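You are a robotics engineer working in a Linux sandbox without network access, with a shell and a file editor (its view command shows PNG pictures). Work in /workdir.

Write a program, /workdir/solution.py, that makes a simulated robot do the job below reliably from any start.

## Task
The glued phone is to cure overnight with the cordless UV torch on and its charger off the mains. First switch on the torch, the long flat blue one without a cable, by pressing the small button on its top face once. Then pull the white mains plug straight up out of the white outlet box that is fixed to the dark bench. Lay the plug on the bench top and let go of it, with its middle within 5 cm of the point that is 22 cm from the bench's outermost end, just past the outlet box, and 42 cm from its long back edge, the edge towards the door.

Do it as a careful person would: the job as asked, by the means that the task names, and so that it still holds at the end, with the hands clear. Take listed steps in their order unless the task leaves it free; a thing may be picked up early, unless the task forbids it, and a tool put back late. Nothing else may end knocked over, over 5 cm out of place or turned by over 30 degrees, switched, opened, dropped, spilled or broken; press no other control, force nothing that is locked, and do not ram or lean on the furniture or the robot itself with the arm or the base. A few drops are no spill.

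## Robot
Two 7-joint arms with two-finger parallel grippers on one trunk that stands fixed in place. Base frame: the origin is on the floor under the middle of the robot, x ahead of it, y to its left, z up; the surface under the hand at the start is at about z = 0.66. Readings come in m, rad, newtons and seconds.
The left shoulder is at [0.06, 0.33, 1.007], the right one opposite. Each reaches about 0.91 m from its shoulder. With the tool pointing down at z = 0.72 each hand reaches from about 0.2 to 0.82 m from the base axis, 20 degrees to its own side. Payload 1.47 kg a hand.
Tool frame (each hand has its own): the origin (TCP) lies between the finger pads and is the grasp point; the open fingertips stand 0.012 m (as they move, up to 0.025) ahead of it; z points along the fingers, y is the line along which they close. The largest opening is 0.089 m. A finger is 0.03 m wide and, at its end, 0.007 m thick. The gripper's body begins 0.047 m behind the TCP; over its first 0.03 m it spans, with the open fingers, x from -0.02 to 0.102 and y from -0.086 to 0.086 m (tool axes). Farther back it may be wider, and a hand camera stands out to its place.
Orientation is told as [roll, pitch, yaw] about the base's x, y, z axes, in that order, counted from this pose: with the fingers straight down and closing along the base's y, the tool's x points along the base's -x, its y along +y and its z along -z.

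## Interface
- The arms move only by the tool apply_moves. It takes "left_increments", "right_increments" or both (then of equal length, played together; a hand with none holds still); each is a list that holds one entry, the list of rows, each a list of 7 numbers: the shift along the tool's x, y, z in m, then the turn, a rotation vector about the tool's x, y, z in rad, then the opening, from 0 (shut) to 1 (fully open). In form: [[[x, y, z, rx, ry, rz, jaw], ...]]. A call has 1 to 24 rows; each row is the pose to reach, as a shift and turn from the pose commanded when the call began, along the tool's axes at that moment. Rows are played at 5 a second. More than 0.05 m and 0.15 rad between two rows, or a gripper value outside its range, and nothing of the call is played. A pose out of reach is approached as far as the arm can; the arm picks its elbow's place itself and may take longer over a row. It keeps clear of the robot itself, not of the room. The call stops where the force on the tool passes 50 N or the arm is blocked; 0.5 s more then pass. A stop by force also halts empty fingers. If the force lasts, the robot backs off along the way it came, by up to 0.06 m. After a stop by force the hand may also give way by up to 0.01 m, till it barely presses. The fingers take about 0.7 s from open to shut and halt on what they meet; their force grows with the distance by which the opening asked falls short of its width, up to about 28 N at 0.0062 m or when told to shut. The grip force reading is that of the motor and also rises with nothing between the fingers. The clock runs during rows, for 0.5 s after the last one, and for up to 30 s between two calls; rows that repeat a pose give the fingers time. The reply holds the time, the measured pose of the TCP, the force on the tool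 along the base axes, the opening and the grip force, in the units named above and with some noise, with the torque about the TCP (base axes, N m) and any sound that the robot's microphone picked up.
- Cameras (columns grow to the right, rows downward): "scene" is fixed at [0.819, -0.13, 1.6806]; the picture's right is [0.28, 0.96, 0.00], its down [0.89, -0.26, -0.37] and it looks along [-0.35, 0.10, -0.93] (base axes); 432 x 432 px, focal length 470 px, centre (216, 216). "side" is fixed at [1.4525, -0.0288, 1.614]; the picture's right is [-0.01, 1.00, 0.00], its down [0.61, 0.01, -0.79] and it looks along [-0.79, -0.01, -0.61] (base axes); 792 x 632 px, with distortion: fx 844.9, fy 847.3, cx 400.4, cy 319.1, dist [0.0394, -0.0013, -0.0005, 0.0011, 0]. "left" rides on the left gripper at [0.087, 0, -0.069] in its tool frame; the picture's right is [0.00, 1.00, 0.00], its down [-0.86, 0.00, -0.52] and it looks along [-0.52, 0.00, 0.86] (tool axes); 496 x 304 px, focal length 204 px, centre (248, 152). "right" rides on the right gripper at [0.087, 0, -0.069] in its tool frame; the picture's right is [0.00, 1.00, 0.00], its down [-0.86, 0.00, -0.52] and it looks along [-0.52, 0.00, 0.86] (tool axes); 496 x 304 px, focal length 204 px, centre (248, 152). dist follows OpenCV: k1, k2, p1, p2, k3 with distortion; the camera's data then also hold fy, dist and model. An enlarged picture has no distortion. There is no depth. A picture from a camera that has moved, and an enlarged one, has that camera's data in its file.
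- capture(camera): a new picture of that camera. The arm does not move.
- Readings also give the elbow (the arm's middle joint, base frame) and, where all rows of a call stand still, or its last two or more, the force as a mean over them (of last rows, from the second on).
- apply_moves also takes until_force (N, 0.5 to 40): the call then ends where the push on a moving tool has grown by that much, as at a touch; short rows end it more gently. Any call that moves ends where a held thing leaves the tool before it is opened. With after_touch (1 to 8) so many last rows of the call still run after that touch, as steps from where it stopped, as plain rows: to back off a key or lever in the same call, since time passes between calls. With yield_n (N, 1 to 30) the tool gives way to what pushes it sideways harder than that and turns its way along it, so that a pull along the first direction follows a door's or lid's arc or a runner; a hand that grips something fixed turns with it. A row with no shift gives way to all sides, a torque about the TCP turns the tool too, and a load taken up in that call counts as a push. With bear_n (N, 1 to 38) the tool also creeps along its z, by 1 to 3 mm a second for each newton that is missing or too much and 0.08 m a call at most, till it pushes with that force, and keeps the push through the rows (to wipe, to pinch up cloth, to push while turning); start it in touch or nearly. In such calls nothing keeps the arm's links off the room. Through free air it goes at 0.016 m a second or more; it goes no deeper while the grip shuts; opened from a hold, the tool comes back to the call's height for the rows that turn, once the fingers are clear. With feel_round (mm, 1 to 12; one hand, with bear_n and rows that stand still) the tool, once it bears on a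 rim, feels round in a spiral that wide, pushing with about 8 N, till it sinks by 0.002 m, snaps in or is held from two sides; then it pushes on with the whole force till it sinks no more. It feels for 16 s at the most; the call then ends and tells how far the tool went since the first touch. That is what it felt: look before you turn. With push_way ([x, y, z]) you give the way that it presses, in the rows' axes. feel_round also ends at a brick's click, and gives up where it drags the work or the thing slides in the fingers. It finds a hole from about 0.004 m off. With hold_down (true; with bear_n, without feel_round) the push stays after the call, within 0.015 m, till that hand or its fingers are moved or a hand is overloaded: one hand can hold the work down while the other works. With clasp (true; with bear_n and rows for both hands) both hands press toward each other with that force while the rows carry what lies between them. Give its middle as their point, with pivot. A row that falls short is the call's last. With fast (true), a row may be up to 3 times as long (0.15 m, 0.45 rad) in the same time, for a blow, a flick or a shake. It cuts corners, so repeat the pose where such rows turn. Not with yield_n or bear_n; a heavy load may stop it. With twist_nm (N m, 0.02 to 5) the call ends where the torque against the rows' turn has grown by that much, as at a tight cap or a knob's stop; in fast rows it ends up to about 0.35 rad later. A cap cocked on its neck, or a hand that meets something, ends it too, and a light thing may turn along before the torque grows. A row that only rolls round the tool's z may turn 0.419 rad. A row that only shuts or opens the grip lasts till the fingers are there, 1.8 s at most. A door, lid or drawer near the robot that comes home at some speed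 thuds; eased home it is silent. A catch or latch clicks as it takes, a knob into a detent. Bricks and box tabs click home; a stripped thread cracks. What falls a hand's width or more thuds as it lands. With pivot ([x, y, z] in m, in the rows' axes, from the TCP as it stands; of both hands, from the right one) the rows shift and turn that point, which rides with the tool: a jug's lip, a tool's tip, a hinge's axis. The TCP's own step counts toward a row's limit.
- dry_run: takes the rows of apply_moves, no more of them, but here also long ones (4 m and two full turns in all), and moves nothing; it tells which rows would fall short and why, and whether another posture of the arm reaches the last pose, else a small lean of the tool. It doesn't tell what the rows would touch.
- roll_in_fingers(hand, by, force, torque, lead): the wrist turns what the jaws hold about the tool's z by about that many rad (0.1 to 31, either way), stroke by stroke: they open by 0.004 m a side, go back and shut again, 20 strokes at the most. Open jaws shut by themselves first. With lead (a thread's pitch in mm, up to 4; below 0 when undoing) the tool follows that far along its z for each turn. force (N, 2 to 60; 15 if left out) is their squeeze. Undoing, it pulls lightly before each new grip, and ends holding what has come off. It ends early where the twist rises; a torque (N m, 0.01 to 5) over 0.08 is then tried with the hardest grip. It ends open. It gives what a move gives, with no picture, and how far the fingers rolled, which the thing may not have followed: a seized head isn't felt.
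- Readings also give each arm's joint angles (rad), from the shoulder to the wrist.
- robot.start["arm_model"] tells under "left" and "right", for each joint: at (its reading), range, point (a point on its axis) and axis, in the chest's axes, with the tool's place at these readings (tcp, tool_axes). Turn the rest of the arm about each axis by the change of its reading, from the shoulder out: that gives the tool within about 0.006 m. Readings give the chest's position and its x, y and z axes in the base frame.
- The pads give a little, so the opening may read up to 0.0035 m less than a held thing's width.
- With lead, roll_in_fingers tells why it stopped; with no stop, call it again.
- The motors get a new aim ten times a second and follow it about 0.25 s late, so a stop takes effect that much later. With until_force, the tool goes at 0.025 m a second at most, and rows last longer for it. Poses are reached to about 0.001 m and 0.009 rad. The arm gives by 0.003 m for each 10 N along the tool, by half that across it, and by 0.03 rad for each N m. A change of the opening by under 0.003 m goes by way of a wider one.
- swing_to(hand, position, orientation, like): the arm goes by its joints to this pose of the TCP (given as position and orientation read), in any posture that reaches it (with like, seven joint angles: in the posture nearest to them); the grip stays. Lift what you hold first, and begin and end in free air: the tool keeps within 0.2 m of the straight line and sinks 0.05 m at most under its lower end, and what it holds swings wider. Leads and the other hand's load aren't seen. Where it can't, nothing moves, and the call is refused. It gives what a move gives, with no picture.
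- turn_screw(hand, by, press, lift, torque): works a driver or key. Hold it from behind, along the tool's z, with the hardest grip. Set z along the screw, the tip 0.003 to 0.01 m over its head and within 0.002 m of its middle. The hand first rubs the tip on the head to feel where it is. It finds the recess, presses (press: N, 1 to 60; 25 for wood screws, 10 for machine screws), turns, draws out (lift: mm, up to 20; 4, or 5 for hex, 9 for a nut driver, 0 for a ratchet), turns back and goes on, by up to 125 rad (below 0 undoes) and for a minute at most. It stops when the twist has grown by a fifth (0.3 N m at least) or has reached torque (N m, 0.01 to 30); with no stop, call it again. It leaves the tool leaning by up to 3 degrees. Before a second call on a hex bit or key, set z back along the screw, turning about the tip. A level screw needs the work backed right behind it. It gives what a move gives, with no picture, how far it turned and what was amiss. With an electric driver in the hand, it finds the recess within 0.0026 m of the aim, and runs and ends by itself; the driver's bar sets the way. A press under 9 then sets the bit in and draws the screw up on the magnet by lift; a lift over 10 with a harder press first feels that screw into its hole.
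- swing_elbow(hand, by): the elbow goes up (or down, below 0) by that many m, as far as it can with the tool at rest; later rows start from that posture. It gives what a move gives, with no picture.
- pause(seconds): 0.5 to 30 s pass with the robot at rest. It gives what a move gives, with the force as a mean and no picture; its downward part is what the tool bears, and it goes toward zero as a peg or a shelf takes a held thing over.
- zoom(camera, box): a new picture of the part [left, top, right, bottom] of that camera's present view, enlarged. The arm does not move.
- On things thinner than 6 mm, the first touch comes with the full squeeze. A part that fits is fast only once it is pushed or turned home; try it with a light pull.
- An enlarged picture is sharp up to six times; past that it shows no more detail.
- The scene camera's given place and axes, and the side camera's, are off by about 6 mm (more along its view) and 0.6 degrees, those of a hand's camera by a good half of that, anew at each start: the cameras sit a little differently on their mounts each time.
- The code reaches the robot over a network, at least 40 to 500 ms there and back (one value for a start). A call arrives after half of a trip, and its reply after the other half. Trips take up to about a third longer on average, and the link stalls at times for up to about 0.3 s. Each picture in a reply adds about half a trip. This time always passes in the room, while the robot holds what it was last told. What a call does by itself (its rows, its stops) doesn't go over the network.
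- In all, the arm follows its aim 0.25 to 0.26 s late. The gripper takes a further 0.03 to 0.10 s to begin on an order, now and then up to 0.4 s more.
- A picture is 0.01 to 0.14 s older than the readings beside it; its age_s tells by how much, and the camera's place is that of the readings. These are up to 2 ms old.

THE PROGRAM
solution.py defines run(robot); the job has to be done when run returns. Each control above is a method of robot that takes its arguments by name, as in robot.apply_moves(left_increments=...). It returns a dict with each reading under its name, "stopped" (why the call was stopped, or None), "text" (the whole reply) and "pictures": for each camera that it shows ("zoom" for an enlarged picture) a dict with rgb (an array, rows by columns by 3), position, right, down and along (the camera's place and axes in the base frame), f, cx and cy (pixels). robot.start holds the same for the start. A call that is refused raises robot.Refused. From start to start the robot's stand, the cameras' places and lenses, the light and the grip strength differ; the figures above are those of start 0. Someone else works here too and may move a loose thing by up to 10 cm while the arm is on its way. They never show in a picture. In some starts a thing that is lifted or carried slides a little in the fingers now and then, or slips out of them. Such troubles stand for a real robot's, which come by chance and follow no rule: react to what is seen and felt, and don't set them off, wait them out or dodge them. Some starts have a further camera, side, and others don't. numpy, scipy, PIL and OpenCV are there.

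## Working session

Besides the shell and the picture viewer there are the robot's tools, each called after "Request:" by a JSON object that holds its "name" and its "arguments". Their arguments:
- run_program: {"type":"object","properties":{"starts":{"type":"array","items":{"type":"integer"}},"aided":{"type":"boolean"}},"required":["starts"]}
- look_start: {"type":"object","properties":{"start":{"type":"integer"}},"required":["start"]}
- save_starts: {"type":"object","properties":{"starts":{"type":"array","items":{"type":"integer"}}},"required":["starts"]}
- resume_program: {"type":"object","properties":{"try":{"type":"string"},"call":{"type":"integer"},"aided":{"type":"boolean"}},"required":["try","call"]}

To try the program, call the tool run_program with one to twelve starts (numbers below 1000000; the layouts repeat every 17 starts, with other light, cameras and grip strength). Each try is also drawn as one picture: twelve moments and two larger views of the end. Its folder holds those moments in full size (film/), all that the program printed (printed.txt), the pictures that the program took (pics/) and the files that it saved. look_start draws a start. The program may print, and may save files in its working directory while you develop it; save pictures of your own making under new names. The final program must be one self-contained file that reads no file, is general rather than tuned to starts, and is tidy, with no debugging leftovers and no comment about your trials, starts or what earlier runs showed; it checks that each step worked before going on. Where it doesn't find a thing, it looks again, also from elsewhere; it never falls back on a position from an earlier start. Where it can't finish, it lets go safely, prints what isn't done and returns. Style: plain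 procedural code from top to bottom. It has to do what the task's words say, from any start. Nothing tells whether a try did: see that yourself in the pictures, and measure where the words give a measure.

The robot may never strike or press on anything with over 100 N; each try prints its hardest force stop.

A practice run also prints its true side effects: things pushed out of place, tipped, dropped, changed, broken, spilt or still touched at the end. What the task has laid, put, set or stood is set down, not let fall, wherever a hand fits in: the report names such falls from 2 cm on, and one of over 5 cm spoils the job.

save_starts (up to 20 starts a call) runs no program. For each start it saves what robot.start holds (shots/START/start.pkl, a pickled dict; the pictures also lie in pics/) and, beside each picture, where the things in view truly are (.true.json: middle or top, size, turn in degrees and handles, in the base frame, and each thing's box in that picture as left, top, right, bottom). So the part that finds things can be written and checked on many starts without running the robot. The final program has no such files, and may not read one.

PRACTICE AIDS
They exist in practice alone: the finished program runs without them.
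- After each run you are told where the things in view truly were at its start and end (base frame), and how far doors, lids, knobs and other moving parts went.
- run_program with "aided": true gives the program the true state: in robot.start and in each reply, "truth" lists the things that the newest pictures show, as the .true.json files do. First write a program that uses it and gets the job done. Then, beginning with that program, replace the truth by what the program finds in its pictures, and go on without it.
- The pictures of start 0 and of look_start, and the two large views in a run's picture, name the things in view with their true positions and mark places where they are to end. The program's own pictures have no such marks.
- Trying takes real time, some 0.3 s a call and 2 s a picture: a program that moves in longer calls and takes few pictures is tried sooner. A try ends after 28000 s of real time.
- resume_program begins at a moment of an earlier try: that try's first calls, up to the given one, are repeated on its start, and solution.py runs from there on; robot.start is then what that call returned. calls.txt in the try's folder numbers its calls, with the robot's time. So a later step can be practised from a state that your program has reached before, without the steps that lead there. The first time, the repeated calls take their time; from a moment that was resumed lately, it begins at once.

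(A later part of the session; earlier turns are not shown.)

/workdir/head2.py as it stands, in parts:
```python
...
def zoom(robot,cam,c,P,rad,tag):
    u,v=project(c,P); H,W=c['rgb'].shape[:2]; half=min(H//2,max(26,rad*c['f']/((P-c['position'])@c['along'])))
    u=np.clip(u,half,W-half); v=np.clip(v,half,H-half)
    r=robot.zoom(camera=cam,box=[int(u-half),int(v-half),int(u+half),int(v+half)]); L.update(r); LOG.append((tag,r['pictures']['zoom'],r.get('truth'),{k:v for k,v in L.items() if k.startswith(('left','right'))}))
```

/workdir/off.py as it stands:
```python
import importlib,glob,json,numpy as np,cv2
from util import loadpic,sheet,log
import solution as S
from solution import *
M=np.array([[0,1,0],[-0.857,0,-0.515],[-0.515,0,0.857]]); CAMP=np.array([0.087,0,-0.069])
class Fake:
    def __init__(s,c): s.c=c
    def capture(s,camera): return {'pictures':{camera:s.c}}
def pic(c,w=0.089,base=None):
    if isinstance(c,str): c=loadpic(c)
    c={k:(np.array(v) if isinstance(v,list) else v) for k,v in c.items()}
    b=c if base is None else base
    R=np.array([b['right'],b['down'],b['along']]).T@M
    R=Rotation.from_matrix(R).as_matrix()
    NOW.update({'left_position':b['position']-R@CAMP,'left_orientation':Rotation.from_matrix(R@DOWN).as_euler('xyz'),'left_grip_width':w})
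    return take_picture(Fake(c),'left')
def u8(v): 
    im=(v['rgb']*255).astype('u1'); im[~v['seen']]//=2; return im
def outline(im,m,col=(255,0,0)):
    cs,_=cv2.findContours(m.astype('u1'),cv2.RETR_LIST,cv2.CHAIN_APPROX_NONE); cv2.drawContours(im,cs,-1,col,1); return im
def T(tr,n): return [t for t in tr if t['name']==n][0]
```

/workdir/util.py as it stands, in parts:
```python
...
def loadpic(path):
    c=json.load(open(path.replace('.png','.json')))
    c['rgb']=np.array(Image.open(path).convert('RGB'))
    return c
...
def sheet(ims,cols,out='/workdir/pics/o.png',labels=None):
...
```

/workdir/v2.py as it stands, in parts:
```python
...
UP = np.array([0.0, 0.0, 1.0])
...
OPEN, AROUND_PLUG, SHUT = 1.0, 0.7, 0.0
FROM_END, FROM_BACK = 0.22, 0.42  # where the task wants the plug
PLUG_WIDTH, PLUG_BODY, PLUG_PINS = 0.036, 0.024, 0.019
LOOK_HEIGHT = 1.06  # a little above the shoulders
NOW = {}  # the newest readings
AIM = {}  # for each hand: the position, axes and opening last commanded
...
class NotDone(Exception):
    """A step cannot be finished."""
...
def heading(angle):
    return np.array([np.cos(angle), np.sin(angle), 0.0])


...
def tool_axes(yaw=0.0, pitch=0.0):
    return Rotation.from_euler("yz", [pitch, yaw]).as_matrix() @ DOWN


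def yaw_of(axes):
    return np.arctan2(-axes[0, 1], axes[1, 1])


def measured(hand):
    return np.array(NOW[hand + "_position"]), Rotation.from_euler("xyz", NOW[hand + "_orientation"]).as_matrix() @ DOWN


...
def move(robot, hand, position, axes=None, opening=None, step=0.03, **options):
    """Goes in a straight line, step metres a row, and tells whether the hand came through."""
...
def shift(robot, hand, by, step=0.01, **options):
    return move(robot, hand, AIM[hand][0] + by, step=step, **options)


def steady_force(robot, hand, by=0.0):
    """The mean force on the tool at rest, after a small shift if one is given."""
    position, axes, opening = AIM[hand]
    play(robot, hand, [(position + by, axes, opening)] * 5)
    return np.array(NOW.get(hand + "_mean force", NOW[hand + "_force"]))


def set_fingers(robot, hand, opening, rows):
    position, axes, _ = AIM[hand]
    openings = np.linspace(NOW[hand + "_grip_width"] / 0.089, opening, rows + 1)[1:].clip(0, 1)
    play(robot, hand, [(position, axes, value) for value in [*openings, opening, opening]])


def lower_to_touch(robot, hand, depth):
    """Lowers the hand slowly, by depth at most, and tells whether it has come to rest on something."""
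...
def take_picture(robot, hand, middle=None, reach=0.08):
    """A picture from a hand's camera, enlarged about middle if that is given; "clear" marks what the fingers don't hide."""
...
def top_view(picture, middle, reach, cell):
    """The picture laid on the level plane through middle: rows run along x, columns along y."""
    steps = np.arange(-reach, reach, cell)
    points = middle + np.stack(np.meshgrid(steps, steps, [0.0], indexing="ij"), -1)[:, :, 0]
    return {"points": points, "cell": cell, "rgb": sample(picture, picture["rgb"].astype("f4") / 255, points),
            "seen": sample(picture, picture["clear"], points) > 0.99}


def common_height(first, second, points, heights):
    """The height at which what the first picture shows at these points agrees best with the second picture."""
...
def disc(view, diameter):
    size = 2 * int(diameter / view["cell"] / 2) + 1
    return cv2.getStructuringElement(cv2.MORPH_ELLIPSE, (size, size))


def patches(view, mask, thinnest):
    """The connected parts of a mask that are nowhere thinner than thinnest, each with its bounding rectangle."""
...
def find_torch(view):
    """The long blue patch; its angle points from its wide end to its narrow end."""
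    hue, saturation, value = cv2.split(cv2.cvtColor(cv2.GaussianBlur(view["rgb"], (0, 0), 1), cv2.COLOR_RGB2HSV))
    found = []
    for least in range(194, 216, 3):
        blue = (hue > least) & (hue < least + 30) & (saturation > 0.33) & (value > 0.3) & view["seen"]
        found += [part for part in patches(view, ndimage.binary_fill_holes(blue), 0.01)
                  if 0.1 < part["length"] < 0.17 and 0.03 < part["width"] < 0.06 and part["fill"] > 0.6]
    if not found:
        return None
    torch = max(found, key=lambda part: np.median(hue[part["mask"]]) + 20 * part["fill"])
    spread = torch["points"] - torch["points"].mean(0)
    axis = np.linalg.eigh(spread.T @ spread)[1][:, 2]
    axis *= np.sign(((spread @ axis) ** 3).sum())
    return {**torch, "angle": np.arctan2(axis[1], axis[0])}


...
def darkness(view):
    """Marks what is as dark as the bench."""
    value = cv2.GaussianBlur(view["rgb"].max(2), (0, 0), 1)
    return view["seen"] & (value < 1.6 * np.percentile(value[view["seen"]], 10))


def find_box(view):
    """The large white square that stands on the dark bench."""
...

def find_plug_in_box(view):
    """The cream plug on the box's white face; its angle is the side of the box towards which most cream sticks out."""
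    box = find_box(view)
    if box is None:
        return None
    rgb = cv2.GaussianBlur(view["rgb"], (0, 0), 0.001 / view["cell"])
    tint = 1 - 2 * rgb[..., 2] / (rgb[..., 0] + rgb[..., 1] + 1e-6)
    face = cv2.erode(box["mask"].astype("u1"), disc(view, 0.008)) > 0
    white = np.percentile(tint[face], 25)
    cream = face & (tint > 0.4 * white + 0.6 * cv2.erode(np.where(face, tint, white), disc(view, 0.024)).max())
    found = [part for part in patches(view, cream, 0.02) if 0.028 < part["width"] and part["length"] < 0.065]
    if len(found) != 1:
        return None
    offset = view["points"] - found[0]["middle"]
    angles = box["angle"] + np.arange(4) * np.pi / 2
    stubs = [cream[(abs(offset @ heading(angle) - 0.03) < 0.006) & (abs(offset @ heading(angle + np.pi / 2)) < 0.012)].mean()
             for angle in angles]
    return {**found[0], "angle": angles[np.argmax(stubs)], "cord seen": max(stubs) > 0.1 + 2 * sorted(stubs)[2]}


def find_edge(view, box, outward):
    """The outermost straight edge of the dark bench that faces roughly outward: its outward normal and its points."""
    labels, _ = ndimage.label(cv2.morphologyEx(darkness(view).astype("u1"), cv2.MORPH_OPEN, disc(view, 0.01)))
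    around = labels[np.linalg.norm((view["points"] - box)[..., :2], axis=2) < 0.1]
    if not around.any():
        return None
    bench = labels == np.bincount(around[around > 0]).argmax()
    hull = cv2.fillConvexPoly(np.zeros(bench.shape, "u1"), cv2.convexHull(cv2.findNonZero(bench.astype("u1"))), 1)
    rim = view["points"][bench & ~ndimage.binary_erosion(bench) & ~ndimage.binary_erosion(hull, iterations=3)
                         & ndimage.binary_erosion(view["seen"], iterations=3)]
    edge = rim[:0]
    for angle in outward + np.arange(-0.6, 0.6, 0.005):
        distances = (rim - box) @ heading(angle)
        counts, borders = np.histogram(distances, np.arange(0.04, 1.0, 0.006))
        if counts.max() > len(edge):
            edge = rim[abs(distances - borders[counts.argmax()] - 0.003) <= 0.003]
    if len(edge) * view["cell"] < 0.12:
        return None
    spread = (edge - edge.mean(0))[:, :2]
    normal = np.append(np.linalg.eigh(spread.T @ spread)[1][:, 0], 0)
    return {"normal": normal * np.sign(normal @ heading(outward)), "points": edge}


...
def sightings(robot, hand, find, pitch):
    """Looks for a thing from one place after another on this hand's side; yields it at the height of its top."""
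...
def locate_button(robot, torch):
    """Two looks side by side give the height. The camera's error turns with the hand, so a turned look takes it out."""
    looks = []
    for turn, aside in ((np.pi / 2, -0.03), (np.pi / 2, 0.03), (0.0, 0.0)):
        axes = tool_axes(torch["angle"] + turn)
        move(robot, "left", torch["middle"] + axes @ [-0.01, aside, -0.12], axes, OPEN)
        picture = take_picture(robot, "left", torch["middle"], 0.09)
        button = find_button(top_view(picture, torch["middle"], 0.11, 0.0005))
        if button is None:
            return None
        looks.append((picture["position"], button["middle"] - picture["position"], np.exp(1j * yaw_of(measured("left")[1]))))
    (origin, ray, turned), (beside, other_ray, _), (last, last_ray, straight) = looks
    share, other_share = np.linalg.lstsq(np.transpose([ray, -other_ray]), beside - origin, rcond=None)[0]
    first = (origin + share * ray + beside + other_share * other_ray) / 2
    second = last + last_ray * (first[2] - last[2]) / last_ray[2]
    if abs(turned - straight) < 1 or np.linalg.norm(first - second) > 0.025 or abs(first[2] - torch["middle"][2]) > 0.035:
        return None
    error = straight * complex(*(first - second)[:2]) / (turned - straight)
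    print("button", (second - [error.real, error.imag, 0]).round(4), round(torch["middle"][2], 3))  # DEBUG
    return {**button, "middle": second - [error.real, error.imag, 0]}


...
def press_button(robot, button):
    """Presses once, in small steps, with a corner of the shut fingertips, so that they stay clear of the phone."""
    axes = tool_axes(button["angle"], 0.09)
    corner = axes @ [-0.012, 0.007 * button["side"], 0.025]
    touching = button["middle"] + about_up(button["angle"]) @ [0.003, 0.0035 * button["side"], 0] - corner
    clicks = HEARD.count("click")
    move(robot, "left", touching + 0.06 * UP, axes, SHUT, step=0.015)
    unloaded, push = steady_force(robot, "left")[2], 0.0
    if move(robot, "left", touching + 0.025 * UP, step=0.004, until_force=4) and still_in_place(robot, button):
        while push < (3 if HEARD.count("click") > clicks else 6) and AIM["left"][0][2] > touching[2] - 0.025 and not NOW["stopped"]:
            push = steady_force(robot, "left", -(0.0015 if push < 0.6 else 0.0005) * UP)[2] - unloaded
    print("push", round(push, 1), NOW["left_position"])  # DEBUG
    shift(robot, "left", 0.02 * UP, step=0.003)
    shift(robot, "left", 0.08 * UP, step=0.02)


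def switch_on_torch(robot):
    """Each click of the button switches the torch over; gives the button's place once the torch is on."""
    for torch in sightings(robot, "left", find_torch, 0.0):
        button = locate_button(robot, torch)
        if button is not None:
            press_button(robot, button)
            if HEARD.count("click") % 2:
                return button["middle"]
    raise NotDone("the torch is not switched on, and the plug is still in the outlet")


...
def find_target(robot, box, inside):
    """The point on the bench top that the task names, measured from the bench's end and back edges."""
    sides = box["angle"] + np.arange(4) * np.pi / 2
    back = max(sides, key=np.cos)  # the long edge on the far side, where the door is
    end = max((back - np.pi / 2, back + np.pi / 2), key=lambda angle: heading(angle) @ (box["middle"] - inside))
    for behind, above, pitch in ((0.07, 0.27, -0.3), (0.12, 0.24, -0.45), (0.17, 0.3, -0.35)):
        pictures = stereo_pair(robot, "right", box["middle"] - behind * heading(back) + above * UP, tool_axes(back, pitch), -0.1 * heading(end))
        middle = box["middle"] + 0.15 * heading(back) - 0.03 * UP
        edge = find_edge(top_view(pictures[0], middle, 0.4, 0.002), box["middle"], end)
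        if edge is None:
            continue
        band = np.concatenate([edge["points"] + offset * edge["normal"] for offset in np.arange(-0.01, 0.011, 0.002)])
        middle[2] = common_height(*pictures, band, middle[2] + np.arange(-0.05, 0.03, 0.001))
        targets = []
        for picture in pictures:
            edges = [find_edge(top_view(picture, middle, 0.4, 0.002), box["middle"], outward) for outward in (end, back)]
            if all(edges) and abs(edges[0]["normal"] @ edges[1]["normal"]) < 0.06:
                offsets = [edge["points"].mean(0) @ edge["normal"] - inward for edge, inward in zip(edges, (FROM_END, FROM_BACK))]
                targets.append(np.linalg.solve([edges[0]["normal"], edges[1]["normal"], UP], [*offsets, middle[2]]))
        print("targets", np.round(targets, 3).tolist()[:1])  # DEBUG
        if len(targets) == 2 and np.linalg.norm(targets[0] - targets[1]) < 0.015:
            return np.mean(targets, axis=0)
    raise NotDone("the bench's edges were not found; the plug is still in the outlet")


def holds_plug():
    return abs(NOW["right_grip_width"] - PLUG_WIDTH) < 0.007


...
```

View /workdir/pics/o.png

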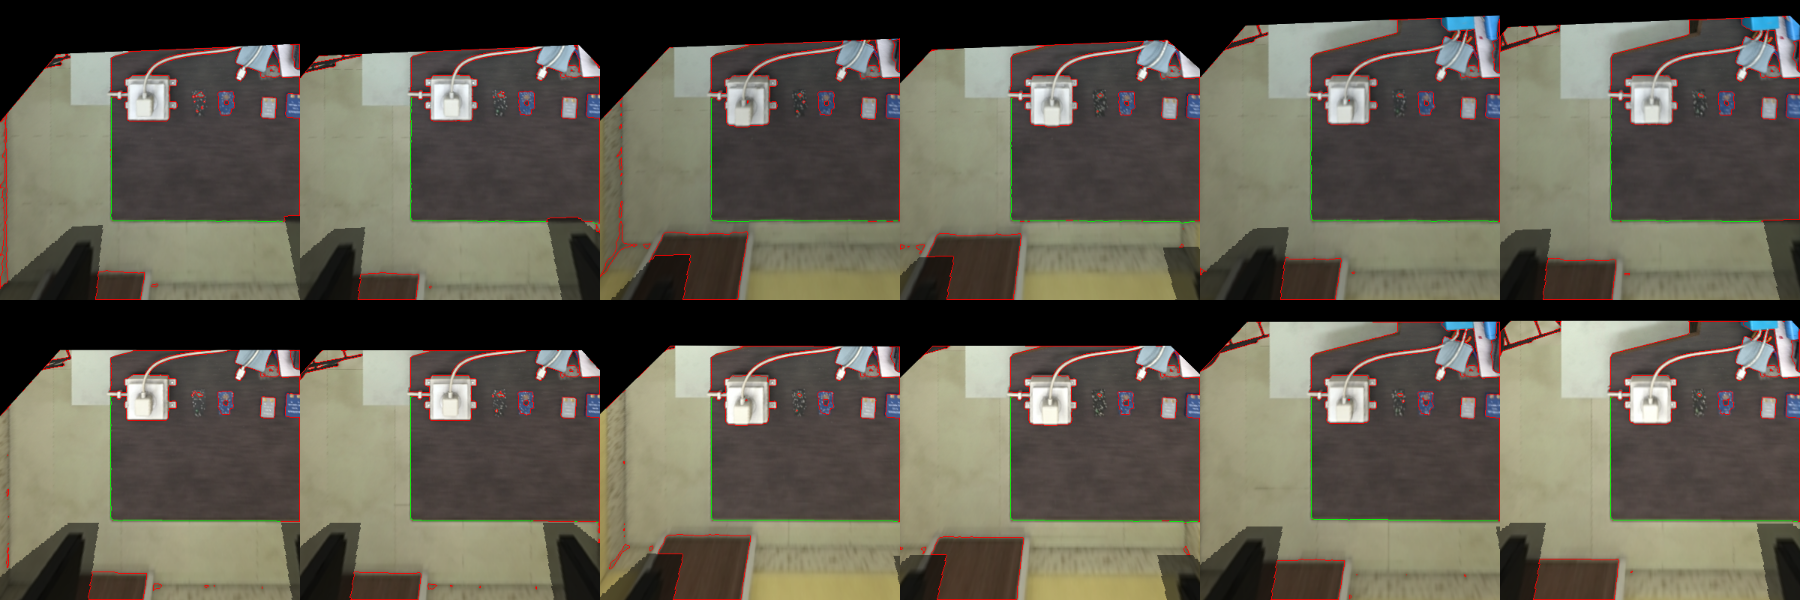

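```bash
cd /workdir; cat > t12.py <<'E'
from off import *
ims=[]
for s in (102,111):
    fs=sorted(glob.glob(f'runs/016_start{s}/pics/*right.png'))
    first,second=pic(fs[2]),pic(fs[1]); spot=np.array([0.5,-0.16,1.06])
    view = top_view(first, spot + [0.15, 0, -0.3], 0.4, 0.004)
    level = common_height(first, second, view["points"][view["seen"]], np.arange(0.55, 0.95, 0.003))
    middle = np.array([0.65, spot[1], level]); thing=find_box(top_view(first, middle, 0.4, 0.002))
    middle[2] = common_height(first, second, thing["points"], level + np.arange(-0.03, 0.08, 0.001))
    box=find_box(top_view(first, middle, 0.4, 0.002)); print(s,level,box['middle'],box['angle'])
    sides = box["angle"] + np.arange(4) * np.pi / 2
    back = max(sides, key=np.cos); end=back-np.pi/2
    for k in (3,5,7):
        pictures=[pic(fs[k+1]),pic(fs[k])]
        middle = box["middle"] + 0.15 * heading(back) - 0.03 * UP
        edge = find_edge(top_view(pictures[0], middle, 0.4, 0.002), box["middle"], end)
        if edge is None: print('no edge'); continue
        band = np.concatenate([edge["points"] + offset * edge["normal"] for offset in np.arange(-0.01, 0.011, 0.002)])
        middle[2] = common_height(*pictures, band, middle[2] + np.arange(-0.05, 0.03, 0.001))
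        for picture in pictures:
            v=top_view(picture, middle, 0.4, 0.002)
            edges = [find_edge(v, box["middle"], outward) for outward in (end, back)]
            print(round(middle[2],3),[e and (e['normal'].round(3),len(e['points']),round(e['points'].mean(0)@e['normal'],3)) for e in edges])
            im=u8(v); outline(im,darkness(v))
            for e in edges:
              if e:
                ij=((e['points']-v['points'][0,0])[:,:2]/0.002).round().astype(int); im[ij[:,0],ij[:,1]]=(0,255,0)
            ims.append(cv2.resize(im,(300,300)))
sheet(ims,6)
E
python t12.py
```

```text
102 0.7750000000000002 [ 0.73939624 -0.19711322  0.798     ] 0.043450892150161076
0.758 [None, None]
0.758 [(array([-0.001, -1.   ,  0.   ]), 165, np.float64(0.305)), (array([ 1.   , -0.004, -0.   ]), 230, np.float64(1.097))]
no edge
0.758 [None, None]
0.758 [None, None]
111 0.7720000000000002 [ 0.738 -0.198  0.798] 3.141592653589793
0.757 [None, None]
0.757 [(array([ 0.002, -1.   ,  0.   ]), 166, np.float64(0.309)), (array([ 1.   , -0.006, -0.   ]), 226, np.float64(1.098))]
0.754 [None, None]
0.754 [None, None]
0.755 [None, None]
0.755 [None, None]
```

```bash
cd /workdir; cat >> t12.py <<'E'
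v=top_view(pictures[0], middle, 0.4, 0.002)
labels, _ = ndimage.label(cv2.morphologyEx(darkness(v).astype("u1"), cv2.MORPH_OPEN, disc(v, 0.01)))
around = labels[np.linalg.norm((v["points"] - box['middle'])[..., :2], axis=2) < 0.1]
print(np.bincount(around), np.bincount(labels.ravel()))
E
python t12.py | tail -3
```

```text
0.755 [None, None]
[4024    0 2212    0    0    0    0    0    0 1597] [100111     17   7253     26     81    217     98    361    326  46721
    240     63   4486]
```

```bash
cd /workdir; cat > t13.py <<'E'
from off import *
import sys
def find_cord(view, box):
    dark = darkness(view)
    lines = (cv2.morphologyEx(dark.astype("u1"), cv2.MORPH_CLOSE, disc(view, 0.02)) > 0) & ~dark & view["seen"]
    away = ndimage.distance_transform_edt(~box["mask"]) * view["cell"]
    labels, count = ndimage.label(lines & (away > 0.008), np.ones((3, 3)))
    out=[]
    for label in np.unique(labels[(away < 0.025) & (labels > 0)]):
        line=labels==label
        root=view["points"][line & (away<0.025)].mean(0)-box["middle"]
        out.append((round(away[line].max(),3), round(np.degrees(np.arctan2(root[1],root[0])))))
    return sorted(out)[::-1][:3], lines
ims=[]
for d in sorted(glob.glob('runs/016_start*'))+sorted(glob.glob('runs/012_start*'))+['runs/013_start%d'%s for s in (1,9,12,15)]:
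    fs=sorted(glob.glob(d+'/pics/*right.png'))
    if len(fs)<5: continue
    res=[]
    for k in (2,4):
        v=top_view(pic(fs[k]),np.array([0.65,-0.16,0.798]),0.4,0.002)
        box=find_box(v)
        if box is None: res.append(None); continue
        o,lines=find_cord(v,box); res.append((box['middle'][:2].round(3).tolist(),round(np.degrees(box['angle'])%90),[(float(a),b) for a,b in o]))
        if k==2:
            im=u8(v); im[lines]=(255,0,0); ims.append(im[100:340,80:380])
    print(d[5:],*res)
sheet(ims[:18],6)
E
python t13.py
```

```text
016_start101 ([0.689, -0.202], 0, [(0.187, 160), (0.044, -102), (0.018, 127)]) ([0.695, -0.203], 0, [(0.096, 167), (0.048, -96), (0.015, -123)])
016_start102 ([0.739, -0.197], 2, [(0.188, 159), (0.04, -105), (0.016, 131)]) ([0.743, -0.198], 0, [(0.178, 167), (0.048, -95), (0.015, -123)])
016_start103 ([0.696, -0.248], 0, [(0.193, 162), (0.04, -102), (0.021, 126)]) ([0.702, -0.25], 0, [(0.085, 167), (0.046, -97), (0.015, 122)])
016_start104 ([0.695, -0.203], 0, [(0.192, 162), (0.046, -102), (0.016, 128)]) ([0.697, -0.206], 0, [(0.091, 167), (0.048, -95), (0.016, 122)])
016_start105 ([0.738, -0.2], 0, [(0.187, 159), (0.04, -105), (0.017, 131)]) ([0.744, -0.202], 0, [(0.174, 167), (0.046, -96), (0.015, -122)])
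016_start106 ([0.7, -0.248], 0, [(0.194, 164), (0.04, -103), (0.021, 128)]) ([0.703, -0.251], 2, [(0.083, 168), (0.048, -96), (0.016, -122)])
016_start107 ([0.69, -0.199], 0, [(0.192, 162), (0.042, -101), (0.017, 127)]) ([0.693, -0.202], 0, [(0.085, 168), (0.048, -95), (0.015, 123)])
016_start108 ([0.732, -0.196], 3, [(0.184, 158), (0.04, -104), (0.017, 131)]) ([0.741, -0.197], 0, [(0.175, 167), (0.046, -96), (0.015, -121)])
016_start109 ([0.699, -0.248], 0, [(0.2, 167), (0.04, -103), (0.022, 129)]) ([0.698, -0.251], 0, [(0.079, 169), (0.048, -96), (0.016, 123)])
016_start110 ([0.692, -0.201], 3, [(0.191, 162), (0.042, -102), (0.02, 129)]) ([0.698, -0.202], 0, [(0.16, 167), (0.046, -96), (0.014, -124)])
016_start111 ([0.738, -0.198], 0, [(0.189, 160), (0.042, -105), (0.018, 131)]) ([0.744, -0.2], 0, [(0.118, 169), (0.046, -97), (0.017, 123)])
016_start112 ([0.689, -0.241], 0, [(0.198, 166), (0.042, -102), (0.023, 127)]) ([0.694, -0.245], 0, [(0.073, 169), (0.046, -96), (0.017, 123)])
012_start0 ([0.745, -0.201], 2, [(0.189, 159), (0.04, -105), (0.015, 131)]) ([0.746, -0.201], 0, [(0.182, 167), (0.046, -96), (0.015, -123)])
012_start1 ([0.692, -0.249], 0, [(0.198, 166), (0.038, -102), (0.024, 127)]) ([0.694, -0.253], 0, [(0.062, 168), (0.046, -96), (0.015, -123)])
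012_start10 ([0.693, -0.249], 0, [(0.19, 163), (0.04, -101), (0.021, 126)]) ([0.697, -0.252], 0, [(0.081, 167), (0.046, -96), (0.015, 121)])
012_start3 ([0.744, -0.197], 0, [(0.19, 162), (0.044, -106), (0.02, 132)]) ([0.746, -0.199], 0, [(0.13, 168), (0.048, -96), (0.015, 123)])
013_start1 ([0.693, -0.249], 0, [(0.2, 166), (0.038, -104), (0.023, 129)]) ([0.694, -0.252], 0, [(0.078, 169), (0.048, -96), (0.015, 123)])
013_start9 ([0.743, -0.195], 0, [(0.193, 162), (0.046, -105), (0.019, 132)]) ([0.746, -0.196], 0, [(0.104, 168), (0.048, -96), (0.015, 124)])
013_start12 ([0.686, -0.244], 0, [(0.191, 165), (0.04, -101), (0.02, 128)]) ([0.692, -0.251], 3, [(0.103, 167), (0.048, -96), (0.015, -122)])
013_start15 ([0.694, -0.204], 0, [(0.187, 161), (0.044, -102), (0.017, 127)]) ([0.697, -0.205], 0, [(0.078, 168), (0.046, -95), (0.014, 123)])
```

View /workdir/pics/o.png

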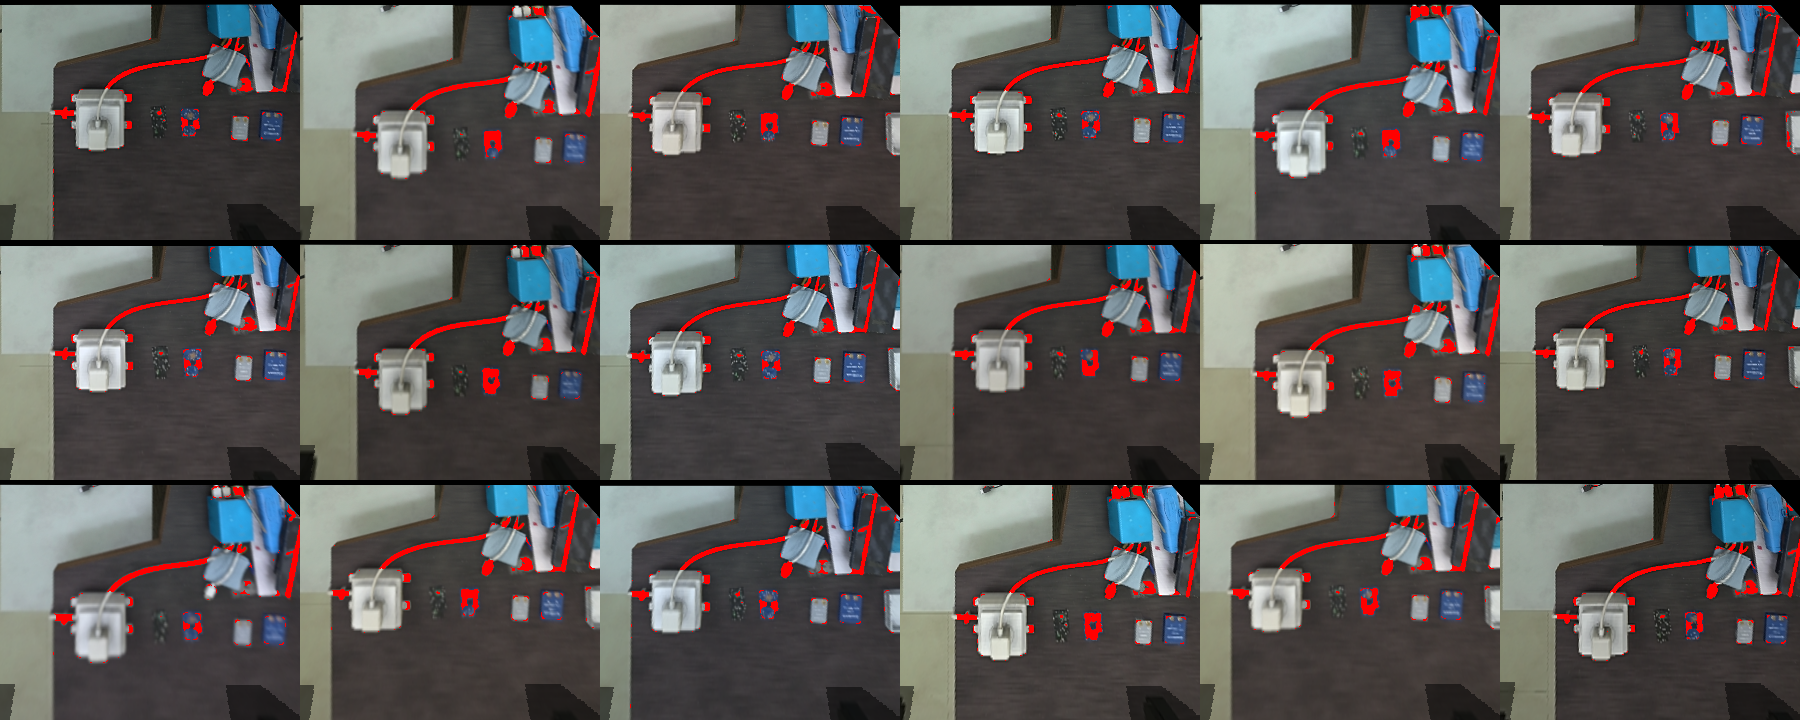

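```bash
cd /workdir; cat > t14.py <<'E'
from off import *
import sys
ims=[];lab=[]
for d in sorted(glob.glob('runs/01[1236]_start*')):
    zs=sorted(glob.glob(d+'/pics/*zoom.png'))
    for f in zs[3:]:
        bs=[x for x in sorted(glob.glob(d+'/pics/*right.png')) if x<f]
        b={k:np.array(v) for k,v in loadpic(bs[-1]).items()}
        if not (b['along'][0]<-0.3 and b['position'][2]>0.97 and b['position'][0]>0.7): continue
        P=min([np.array(p) for p in ([0.755,-0.2],[0.705,-0.25],[0.705,-0.2])],key=lambda p:np.linalg.norm(p+[0.04,0]-b['position'][:2]))
        p=pic(f,base=b)
        v=top_view(p,np.append(P,0.823),0.11,0.001); im=u8(v)
        plug=find_plug_in_box(v)
        v2=top_view(p,np.append(P,0.799),0.11,0.001); box=find_box(v2)
        print(d[5:],b['position'].round(3),plug and ((plug['middle'][:2]-P)*1000).round(1),plug and (round(plug['length'],3),round(plug['width'],3)),box and ((box['middle'][:2]-P)*1000).round(1),box and (round(box['length'],3),round(box['width'],3),round(np.degrees(box['angle'])%90)))
        if plug: outline(im,plug['mask'])
        ims.append(cv2.resize(im[30:190,30:190],(300,300))); lab.append(d[5:]); break
sheet(ims,6,labels=lab)
E
python t14.py
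```

```text
013_start1 [ 0.742 -0.252  0.999] [ 2.  -0.5] (0.043, 0.038) [ 2.  -0.5] (0.098, 0.097, 0)
013_start10 [ 0.75  -0.249  0.992] [2.5 1.5] (0.042, 0.036) [2. 1.] (0.097, 0.095, 0)
013_start12 [ 0.743 -0.249  0.991] [ 3. -1.] (0.041, 0.037) [ 3.5 -1. ] (0.095, 0.094, 0)
013_start13 [ 0.743 -0.198  0.999] [ 2. -1.] (0.043, 0.039) [ 2.  -1.5] (0.098, 0.097, 0)
013_start14 [ 0.748 -0.247  0.998] [ 0.5 -3. ] (0.042, 0.037) [ 0.  -3.5] (0.096, 0.095, 0)
013_start15 [ 0.75  -0.204  0.993] [0.5 3. ] (0.044, 0.037) [0.5 2.5] (0.098, 0.096, 0)
013_start16 [ 0.746 -0.198  0.994] [ 3.5 -0.5] (0.042, 0.036) [ 3.5 -1. ] (0.097, 0.096, 0)
013_start9 [ 0.794 -0.194  1.   ] [ 1. -5.] (0.043, 0.037) [ 1. -5.] (0.097, 0.097, 0)
016_start101 [ 0.749 -0.201  0.992] [1.5 2. ] (0.042, 0.037) [1.5 1. ] (0.097, 0.094, 0)
016_start103 [ 0.754 -0.248  0.996] [-2.  -0.5] (0.043, 0.036) [-2.  -0.5] (0.096, 0.095, 0)
016_start104 [ 0.749 -0.204  0.995] [0.  3.5] (0.043, 0.038) [0. 3.] (0.097, 0.097, 0)
016_start108 [ 0.796 -0.195  0.99 ] [ 3. -1.] (0.041, 0.037) [ 2.5 -2. ] (0.093, 0.092, 0)
016_start109 [ 0.744 -0.249  1.   ] [0.  0.5] (0.043, 0.038) [ 0.5 -0.5] (0.1, 0.098, 0)
016_start110 [ 0.749 -0.201  0.993] [1.  1.5] (0.041, 0.036) [1.  1.5] (0.094, 0.093, 0)
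```

View /workdir/pics/o.png

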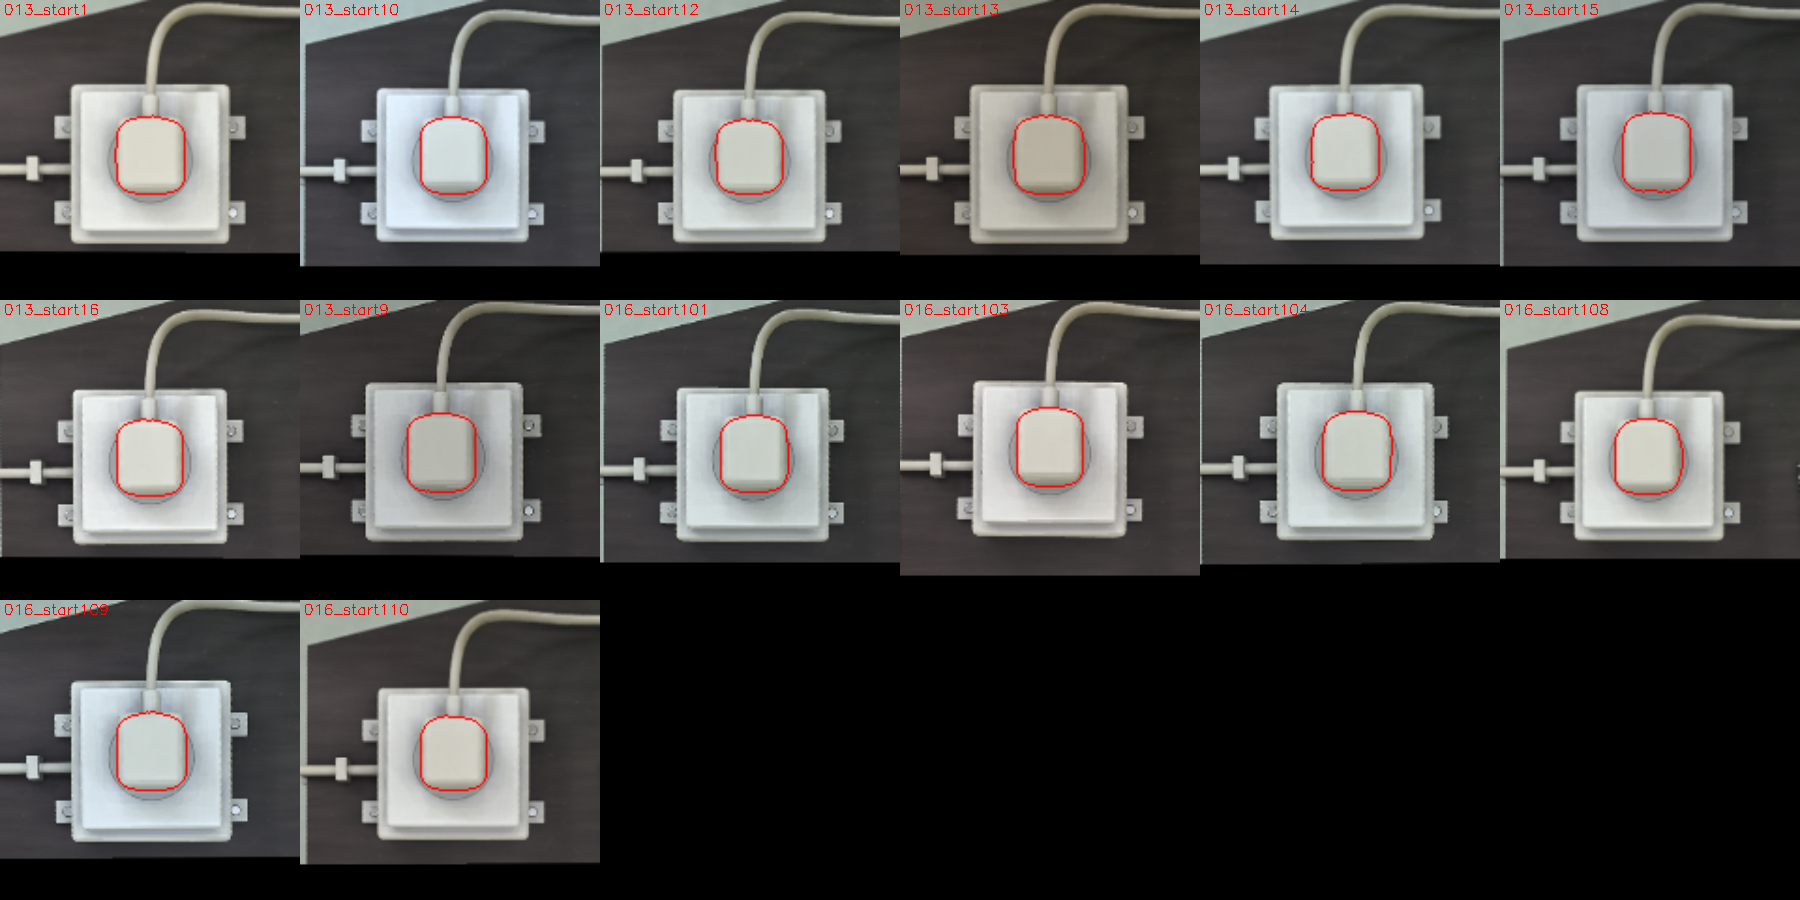

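```bash
cd /workdir; cat > edit1.py <<'E'
s=open('v2.py').read()
a=s.index('def find_plug_in_box'); b=s.index('def find_edge')
s=s[:a]+'''def nearest_side(thing, angle):
    """Of the four sides of a rectangular thing, the angle of the one that faces most nearly along angle."""
    return max(thing["angle"] + np.arange(4) * np.pi / 2, key=lambda side: np.cos(side - angle))


def with_cord(view, thing, shortest):
    """The thing, its angle turned to the side from which the longest pale line runs out over the dark bench."""
    dark = darkness(view)
    away = ndimage.distance_transform_edt(~thing["mask"]) * view["cell"]
    lines = (cv2.morphologyEx(dark.astype("u1"), cv2.MORPH_CLOSE, disc(view, 0.02)) > 0) & ~dark & view["seen"] & (away > 0.008)
    labels, _ = ndimage.label(lines, np.ones((3, 3)))
    cord = max(np.unique(labels[lines & (away < 0.025)]), key=lambda label: away[labels == label].max(), default=None)
    if cord is None or away[labels == cord].max() < shortest:
        return None
    root = view["points"][(labels == cord) & (away < 0.025)].mean(0) - thing["middle"]
    return {**thing, "angle": nearest_side(thing, np.arctan2(root[1], root[0]))}


def find_outlet(view):
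    """The box that the charger's cord leads to; the mains cable leaves the bench much sooner than that cord."""
    box = find_box(view)
    return box and with_cord(view, box, 0.07)


def plugs_on_box(view, cord):
    """The cream blocks on the box's white face, each with the angle of its side that is nearest to cord."""
    box = find_box(view)
    if box is None:
        return []
    rgb = cv2.GaussianBlur(view["rgb"], (0, 0), 0.001 / view["cell"])
    tint = 1 - 2 * rgb[..., 2] / (rgb[..., 0] + rgb[..., 1] + 1e-6)
    face = cv2.erode(box["mask"].astype("u1"), disc(view, 0.008)) > 0
    white = np.percentile(tint[face], 25)
    cream = cv2.erode(np.where(face, tint, white), disc(view, 0.024)).max()
    print("tint", round(cream - white, 3), end=" ")  # DEBUG
    return [{**part, "angle": nearest_side(box if np.linalg.norm(part["middle"] - box["middle"]) < 0.01 else part, cord)}
            for part in patches(view, face & (tint > 0.4 * white + 0.6 * cream), 0.02)
            if cream > white + 0.012 and 0.028 < part["width"] and part["length"] < 0.065]


def plugs_on_bench(view):
    """The pale blocks of the plug's size that lie on the dark bench and have a cord."""
    pale = cv2.GaussianBlur(view["rgb"].min(2), (0, 0), 1)
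    low, high = np.percentile(pale[view["seen"]], [10, 99.5])
    parts = patches(view, view["seen"] & (pale > 0.6 * low + 0.4 * high), 0.018)
    found = [with_cord(view, part, 0.02) for part in parts if 0.022 < part["width"] and 0.033 < part["length"] < 0.065]
    return [part for part in found if part is not None]


'''+s[b:]
s=s.replace('''    around = labels[np.linalg.norm((view["points"] - box)[..., :2], axis=2) < 0.1]
    if not around.any():
        return None
    bench = labels == np.bincount(around[around > 0]).argmax()
''','''    around = np.unique(labels[(labels > 0) & (np.linalg.norm((view["points"] - box)[..., :2], axis=2) < 0.1)])
    if not around.any():
        return None
    bench = labels == max(around, key=lambda label: np.sum(labels == label))
''')
s=s.replace('''    sides = box["angle"] + np.arange(4) * np.pi / 2
    back = max(sides, key=np.cos)  # the long edge on the far side, where the door is
''','''    back = nearest_side(box, 0.0)  # the long edge on the far side, where the door is
''')
s=s.replace('''    raise NotDone("the bench's edges were not found; the plug is still in the outlet")
''','''    return None
''')
s=s.replace('''raise NotDone("the torch is not switched on, and the plug is still in the outlet")''','''raise NotDone("the torch's button was not found or did not click")''')
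a=s.index('def holds_plug')
s=s[:a]+'''def survey_corner(robot, inside):
    """Gives the outlet box and the target; inside is a point that lies farther from the bench's end than the box."""
    for box in sightings(robot, "right", find_outlet, -0.3):
        target = find_target(robot, box, inside)
        if target is not None:
            return box, target
    raise NotDone("the outlet box or the bench's edges were not found")


def apart(first, second):
    return np.linalg.norm((first - second)[:2])


def locate_plug(robot, box, target, likely, cord):
    """Looks down for the plug, first where it is likely to be; gives it once it has been seen from straight above."""
    on_box, on_bench = box["middle"][2] + PLUG_BODY, target[2] + PLUG_BODY + PLUG_PINS
    spots = [likely, (box["middle"] + target) / 2, target, box["middle"] + 0.02 * heading(cord + np.pi)]
    for _ in range(7):
        if not spots:
            break
        spot, axes = np.append(spots.pop(0)[:2], on_box), tool_axes(cord)
        move(robot, "right", spot + axes @ [-0.038, 0, -0.11], axes, OPEN)
        picture = take_picture(robot, "right", spot, 0.1)
        found = (plugs_on_box(top_view(picture, spot, 0.13, 0.001), cord)
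                 + plugs_on_bench(top_view(picture, np.append(spot[:2], on_bench), 0.13, 0.001)))
        print([(p["middle"].round(3).tolist(), round(np.degrees(p["angle"]))) for p in found])  # DEBUG
        plug = min(found, key=lambda part: apart(part["middle"], spot), default=None)
        if plug is not None and apart(plug["middle"], spot) < 0.03:
            return plug
        if plug is not None:
            spots.insert(0, plug["middle"])
            cord = plug["angle"]
    raise NotDone("the plug was not found")


def holds_plug():
    return 0.018 < NOW["right_grip_width"] < 0.05


def pull_plug(robot, plug):
    """Grips the plug by its sides, with the camera away from the cord, and pulls it straight up until it is free."""
    move(robot, "right", plug["middle"] + 0.045 * UP, tool_axes(plug["angle"]), AROUND_PLUG, step=0.008)
    if not lower_to_touch(robot, "right", 0.085):
        return False
    shift(robot, "right", 0.0045 * UP, step=0.002)  # the fingertips come forward as they shut
    set_fingers(robot, "right", SHUT, 8)
    if not holds_plug():
        return False
    across = AIM["right"][1][:, 1]
    for _ in range(3):
        push = steady_force(robot, "right") @ across
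        if abs(push) < 2:
            break
        shift(robot, "right", 0.00015 * push * across)
    for lift in (PLUG_PINS + 0.009, 0.006, 0.006):
        shift(robot, "right", lift * UP, step=0.002)
        if steady_force(robot, "right")[2] > -4:
            return holds_plug()
    return False


def carry_plug(robot, target, cord):
    """Carries the plug low over the target, turning its cord towards that angle; lifts it a little where it catches."""
    for _ in range(4):
        if move(robot, "right", np.append(target[:2], AIM["right"][0][2]), tool_axes(cord), step=0.005, until_force=6):
            return
        steady_force(robot, "right")
        if not holds_plug():
            return
        shift(robot, "right", 0.008 * UP, step=0.002)


def let_go(robot):
    """Sets down what the right hand holds, opens it slowly and takes it up and clear."""
    if holds_plug():
        touched = lower_to_touch(robot, "right", 0.12)
        print("down", touched, NOW["right_grip_width"], NOW["right_position"][2])  # DEBUG
    if holds_plug():
        set_fingers(robot, "right", AROUND_PLUG, 10)
    shift(robot, "right", 0.06 * UP)
    set_fingers(robot, "right", OPEN, 1)


def move_plug(robot, box, target):
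    """Brings the plug from the outlet to the target, and picks it up again until it is seen lying there."""
    trailing = box["angle"] + 0.95 * np.sign(np.cross(target - box["middle"], heading(box["angle"]))[2])  # a slack cord doesn't tip it
    plug = locate_plug(robot, box, target, box["middle"], box["angle"])
    for _ in range(5):
        if pull_plug(robot, plug):
            carry_plug(robot, target, trailing)
        let_go(robot)
        plug = locate_plug(robot, box, target, AIM["right"][0], yaw_of(AIM["right"][1]))
        if apart(plug["middle"], target) < 0.033:
            return
    raise NotDone("the plug did not get there in five attempts")


def run(robot):
    NOW.update(robot.start)
    for hand in ("left", "right"):
        AIM[hand] = (*measured(hand), OPEN)
    undone = "the torch is not on, and the plug is still in the outlet"
    try:
        button = switch_on_torch(robot)
        undone = "the torch is on, but the plug is still in the outlet"
        move(robot, "left", np.array([0.35, 0.3, LOOK_HEIGHT]), tool_axes(), OPEN)
        box, target = survey_corner(robot, button)
        undone = "the torch is on, but the plug was not seen lying at its place on the bench"
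        move_plug(robot, box, target)
        print("Done: the torch is on, and the plug lies at its place on the bench.")
    except (NotDone, robot.Refused) as reason:
        print(f"Not done: {undone} ({reason}).")
        let_go(robot)
'''
s=s.replace("PLUG_WIDTH, PLUG_BODY, PLUG_PINS = 0.036, 0.024, 0.019","PLUG_BODY, PLUG_PINS = 0.024, 0.019  # heights")
s=s.replace('''    print("button", (second - [error.real, error.imag, 0]).round(4), round(torch["middle"][2], 3))  # DEBUG\n''','')
s=s.replace('''print("push", round(push, 1), NOW["left_position"])''','''print("push", round(push, 1), end=" ")''')
open('solution.py','w').write(s)
E
python edit1.py; cat > t15.py <<'E'
from off import *
import sys
ims=[];lab=[]
for d in sorted(glob.glob('runs/01[1236]_start*')):
    zs=sorted(glob.glob(d+'/pics/*zoom.png'))
    if len(zs)<6: continue
    f=zs[-1]
    bs=[x for x in sorted(glob.glob(d+'/pics/*right.png')) if x<f]
    b={k:np.array(v) for k,v in loadpic(bs[-1]).items()}
    p=pic(bs[-1]); c=b['position']+b['along']*0.05; 
    v=top_view(p,np.array([c[0],c[1],0.803]),0.13,0.001); im=u8(v)
    r=plugs_on_bench(v); q=plugs_on_box(top_view(p,np.array([c[0],c[1],0.82]),0.13,0.001),np.pi)
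    print(d[5:],[(x['middle'].round(3),round(np.degrees(x['angle'])),round(x['length'],3),round(x['width'],3)) for x in r],len(q))
    for x in r: outline(im,x['mask'])
    ims.append(im); lab.append(d[5:])
sheet(ims,6,labels=lab)
E
python t15.py
```

```text
tint 0.019 011_start0 [(array([ 0.588, -0.132,  0.803]), 135, 0.034, 0.023), (array([ 0.672, -0.078,  0.803]), 194, 0.039, 0.034)] 1
012_start0 [] 0
012_start3 [(array([0.658, 0.037, 0.803]), 249, 0.059, 0.026), (array([0.663, 0.069, 0.803]), 222, 0.046, 0.027), (array([ 0.683, -0.095,  0.803]), 241, 0.042, 0.035)] 0
013_start14 [(array([ 0.606, -0.015,  0.803]), 249, 0.058, 0.025), (array([ 0.626, -0.143,  0.803]), 243, 0.043, 0.035)] 0
016_start101 [(array([0.597, 0.041, 0.803]), 243, 0.048, 0.025), (array([ 0.628, -0.097,  0.803]), 333, 0.042, 0.035)] 0
016_start103 [(array([ 0.574, -0.204,  0.803]), 360, 0.06, 0.026), (array([ 0.608, -0.01 ,  0.803]), 250, 0.063, 0.034), (array([ 0.64 , -0.143,  0.803]), 246, 0.041, 0.035)] 0
016_start104 [(array([ 0.571, -0.161,  0.803]), 360, 0.06, 0.027), (array([ 0.575, -0.12 ,  0.803]), 284, 0.065, 0.025), (array([0.6  , 0.042, 0.803]), 243, 0.065, 0.029), (array([ 0.637, -0.103,  0.803]), 241, 0.042, 0.036)] 0
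016_start108 [(array([0.659, 0.037, 0.803]), 243, 0.062, 0.028), (array([ 0.682, -0.093,  0.803]), 335, 0.04, 0.034)] 0
016_start109 [(array([ 0.598, -0.007,  0.803]), 243, 0.057, 0.027), (array([ 0.629, -0.149,  0.803]), 333, 0.045, 0.036)] 0
016_start110 [(array([0.604, 0.04 , 0.803]), 243, 0.058, 0.028), (array([ 0.633, -0.094,  0.803]), 243, 0.04, 0.034)] 0
```

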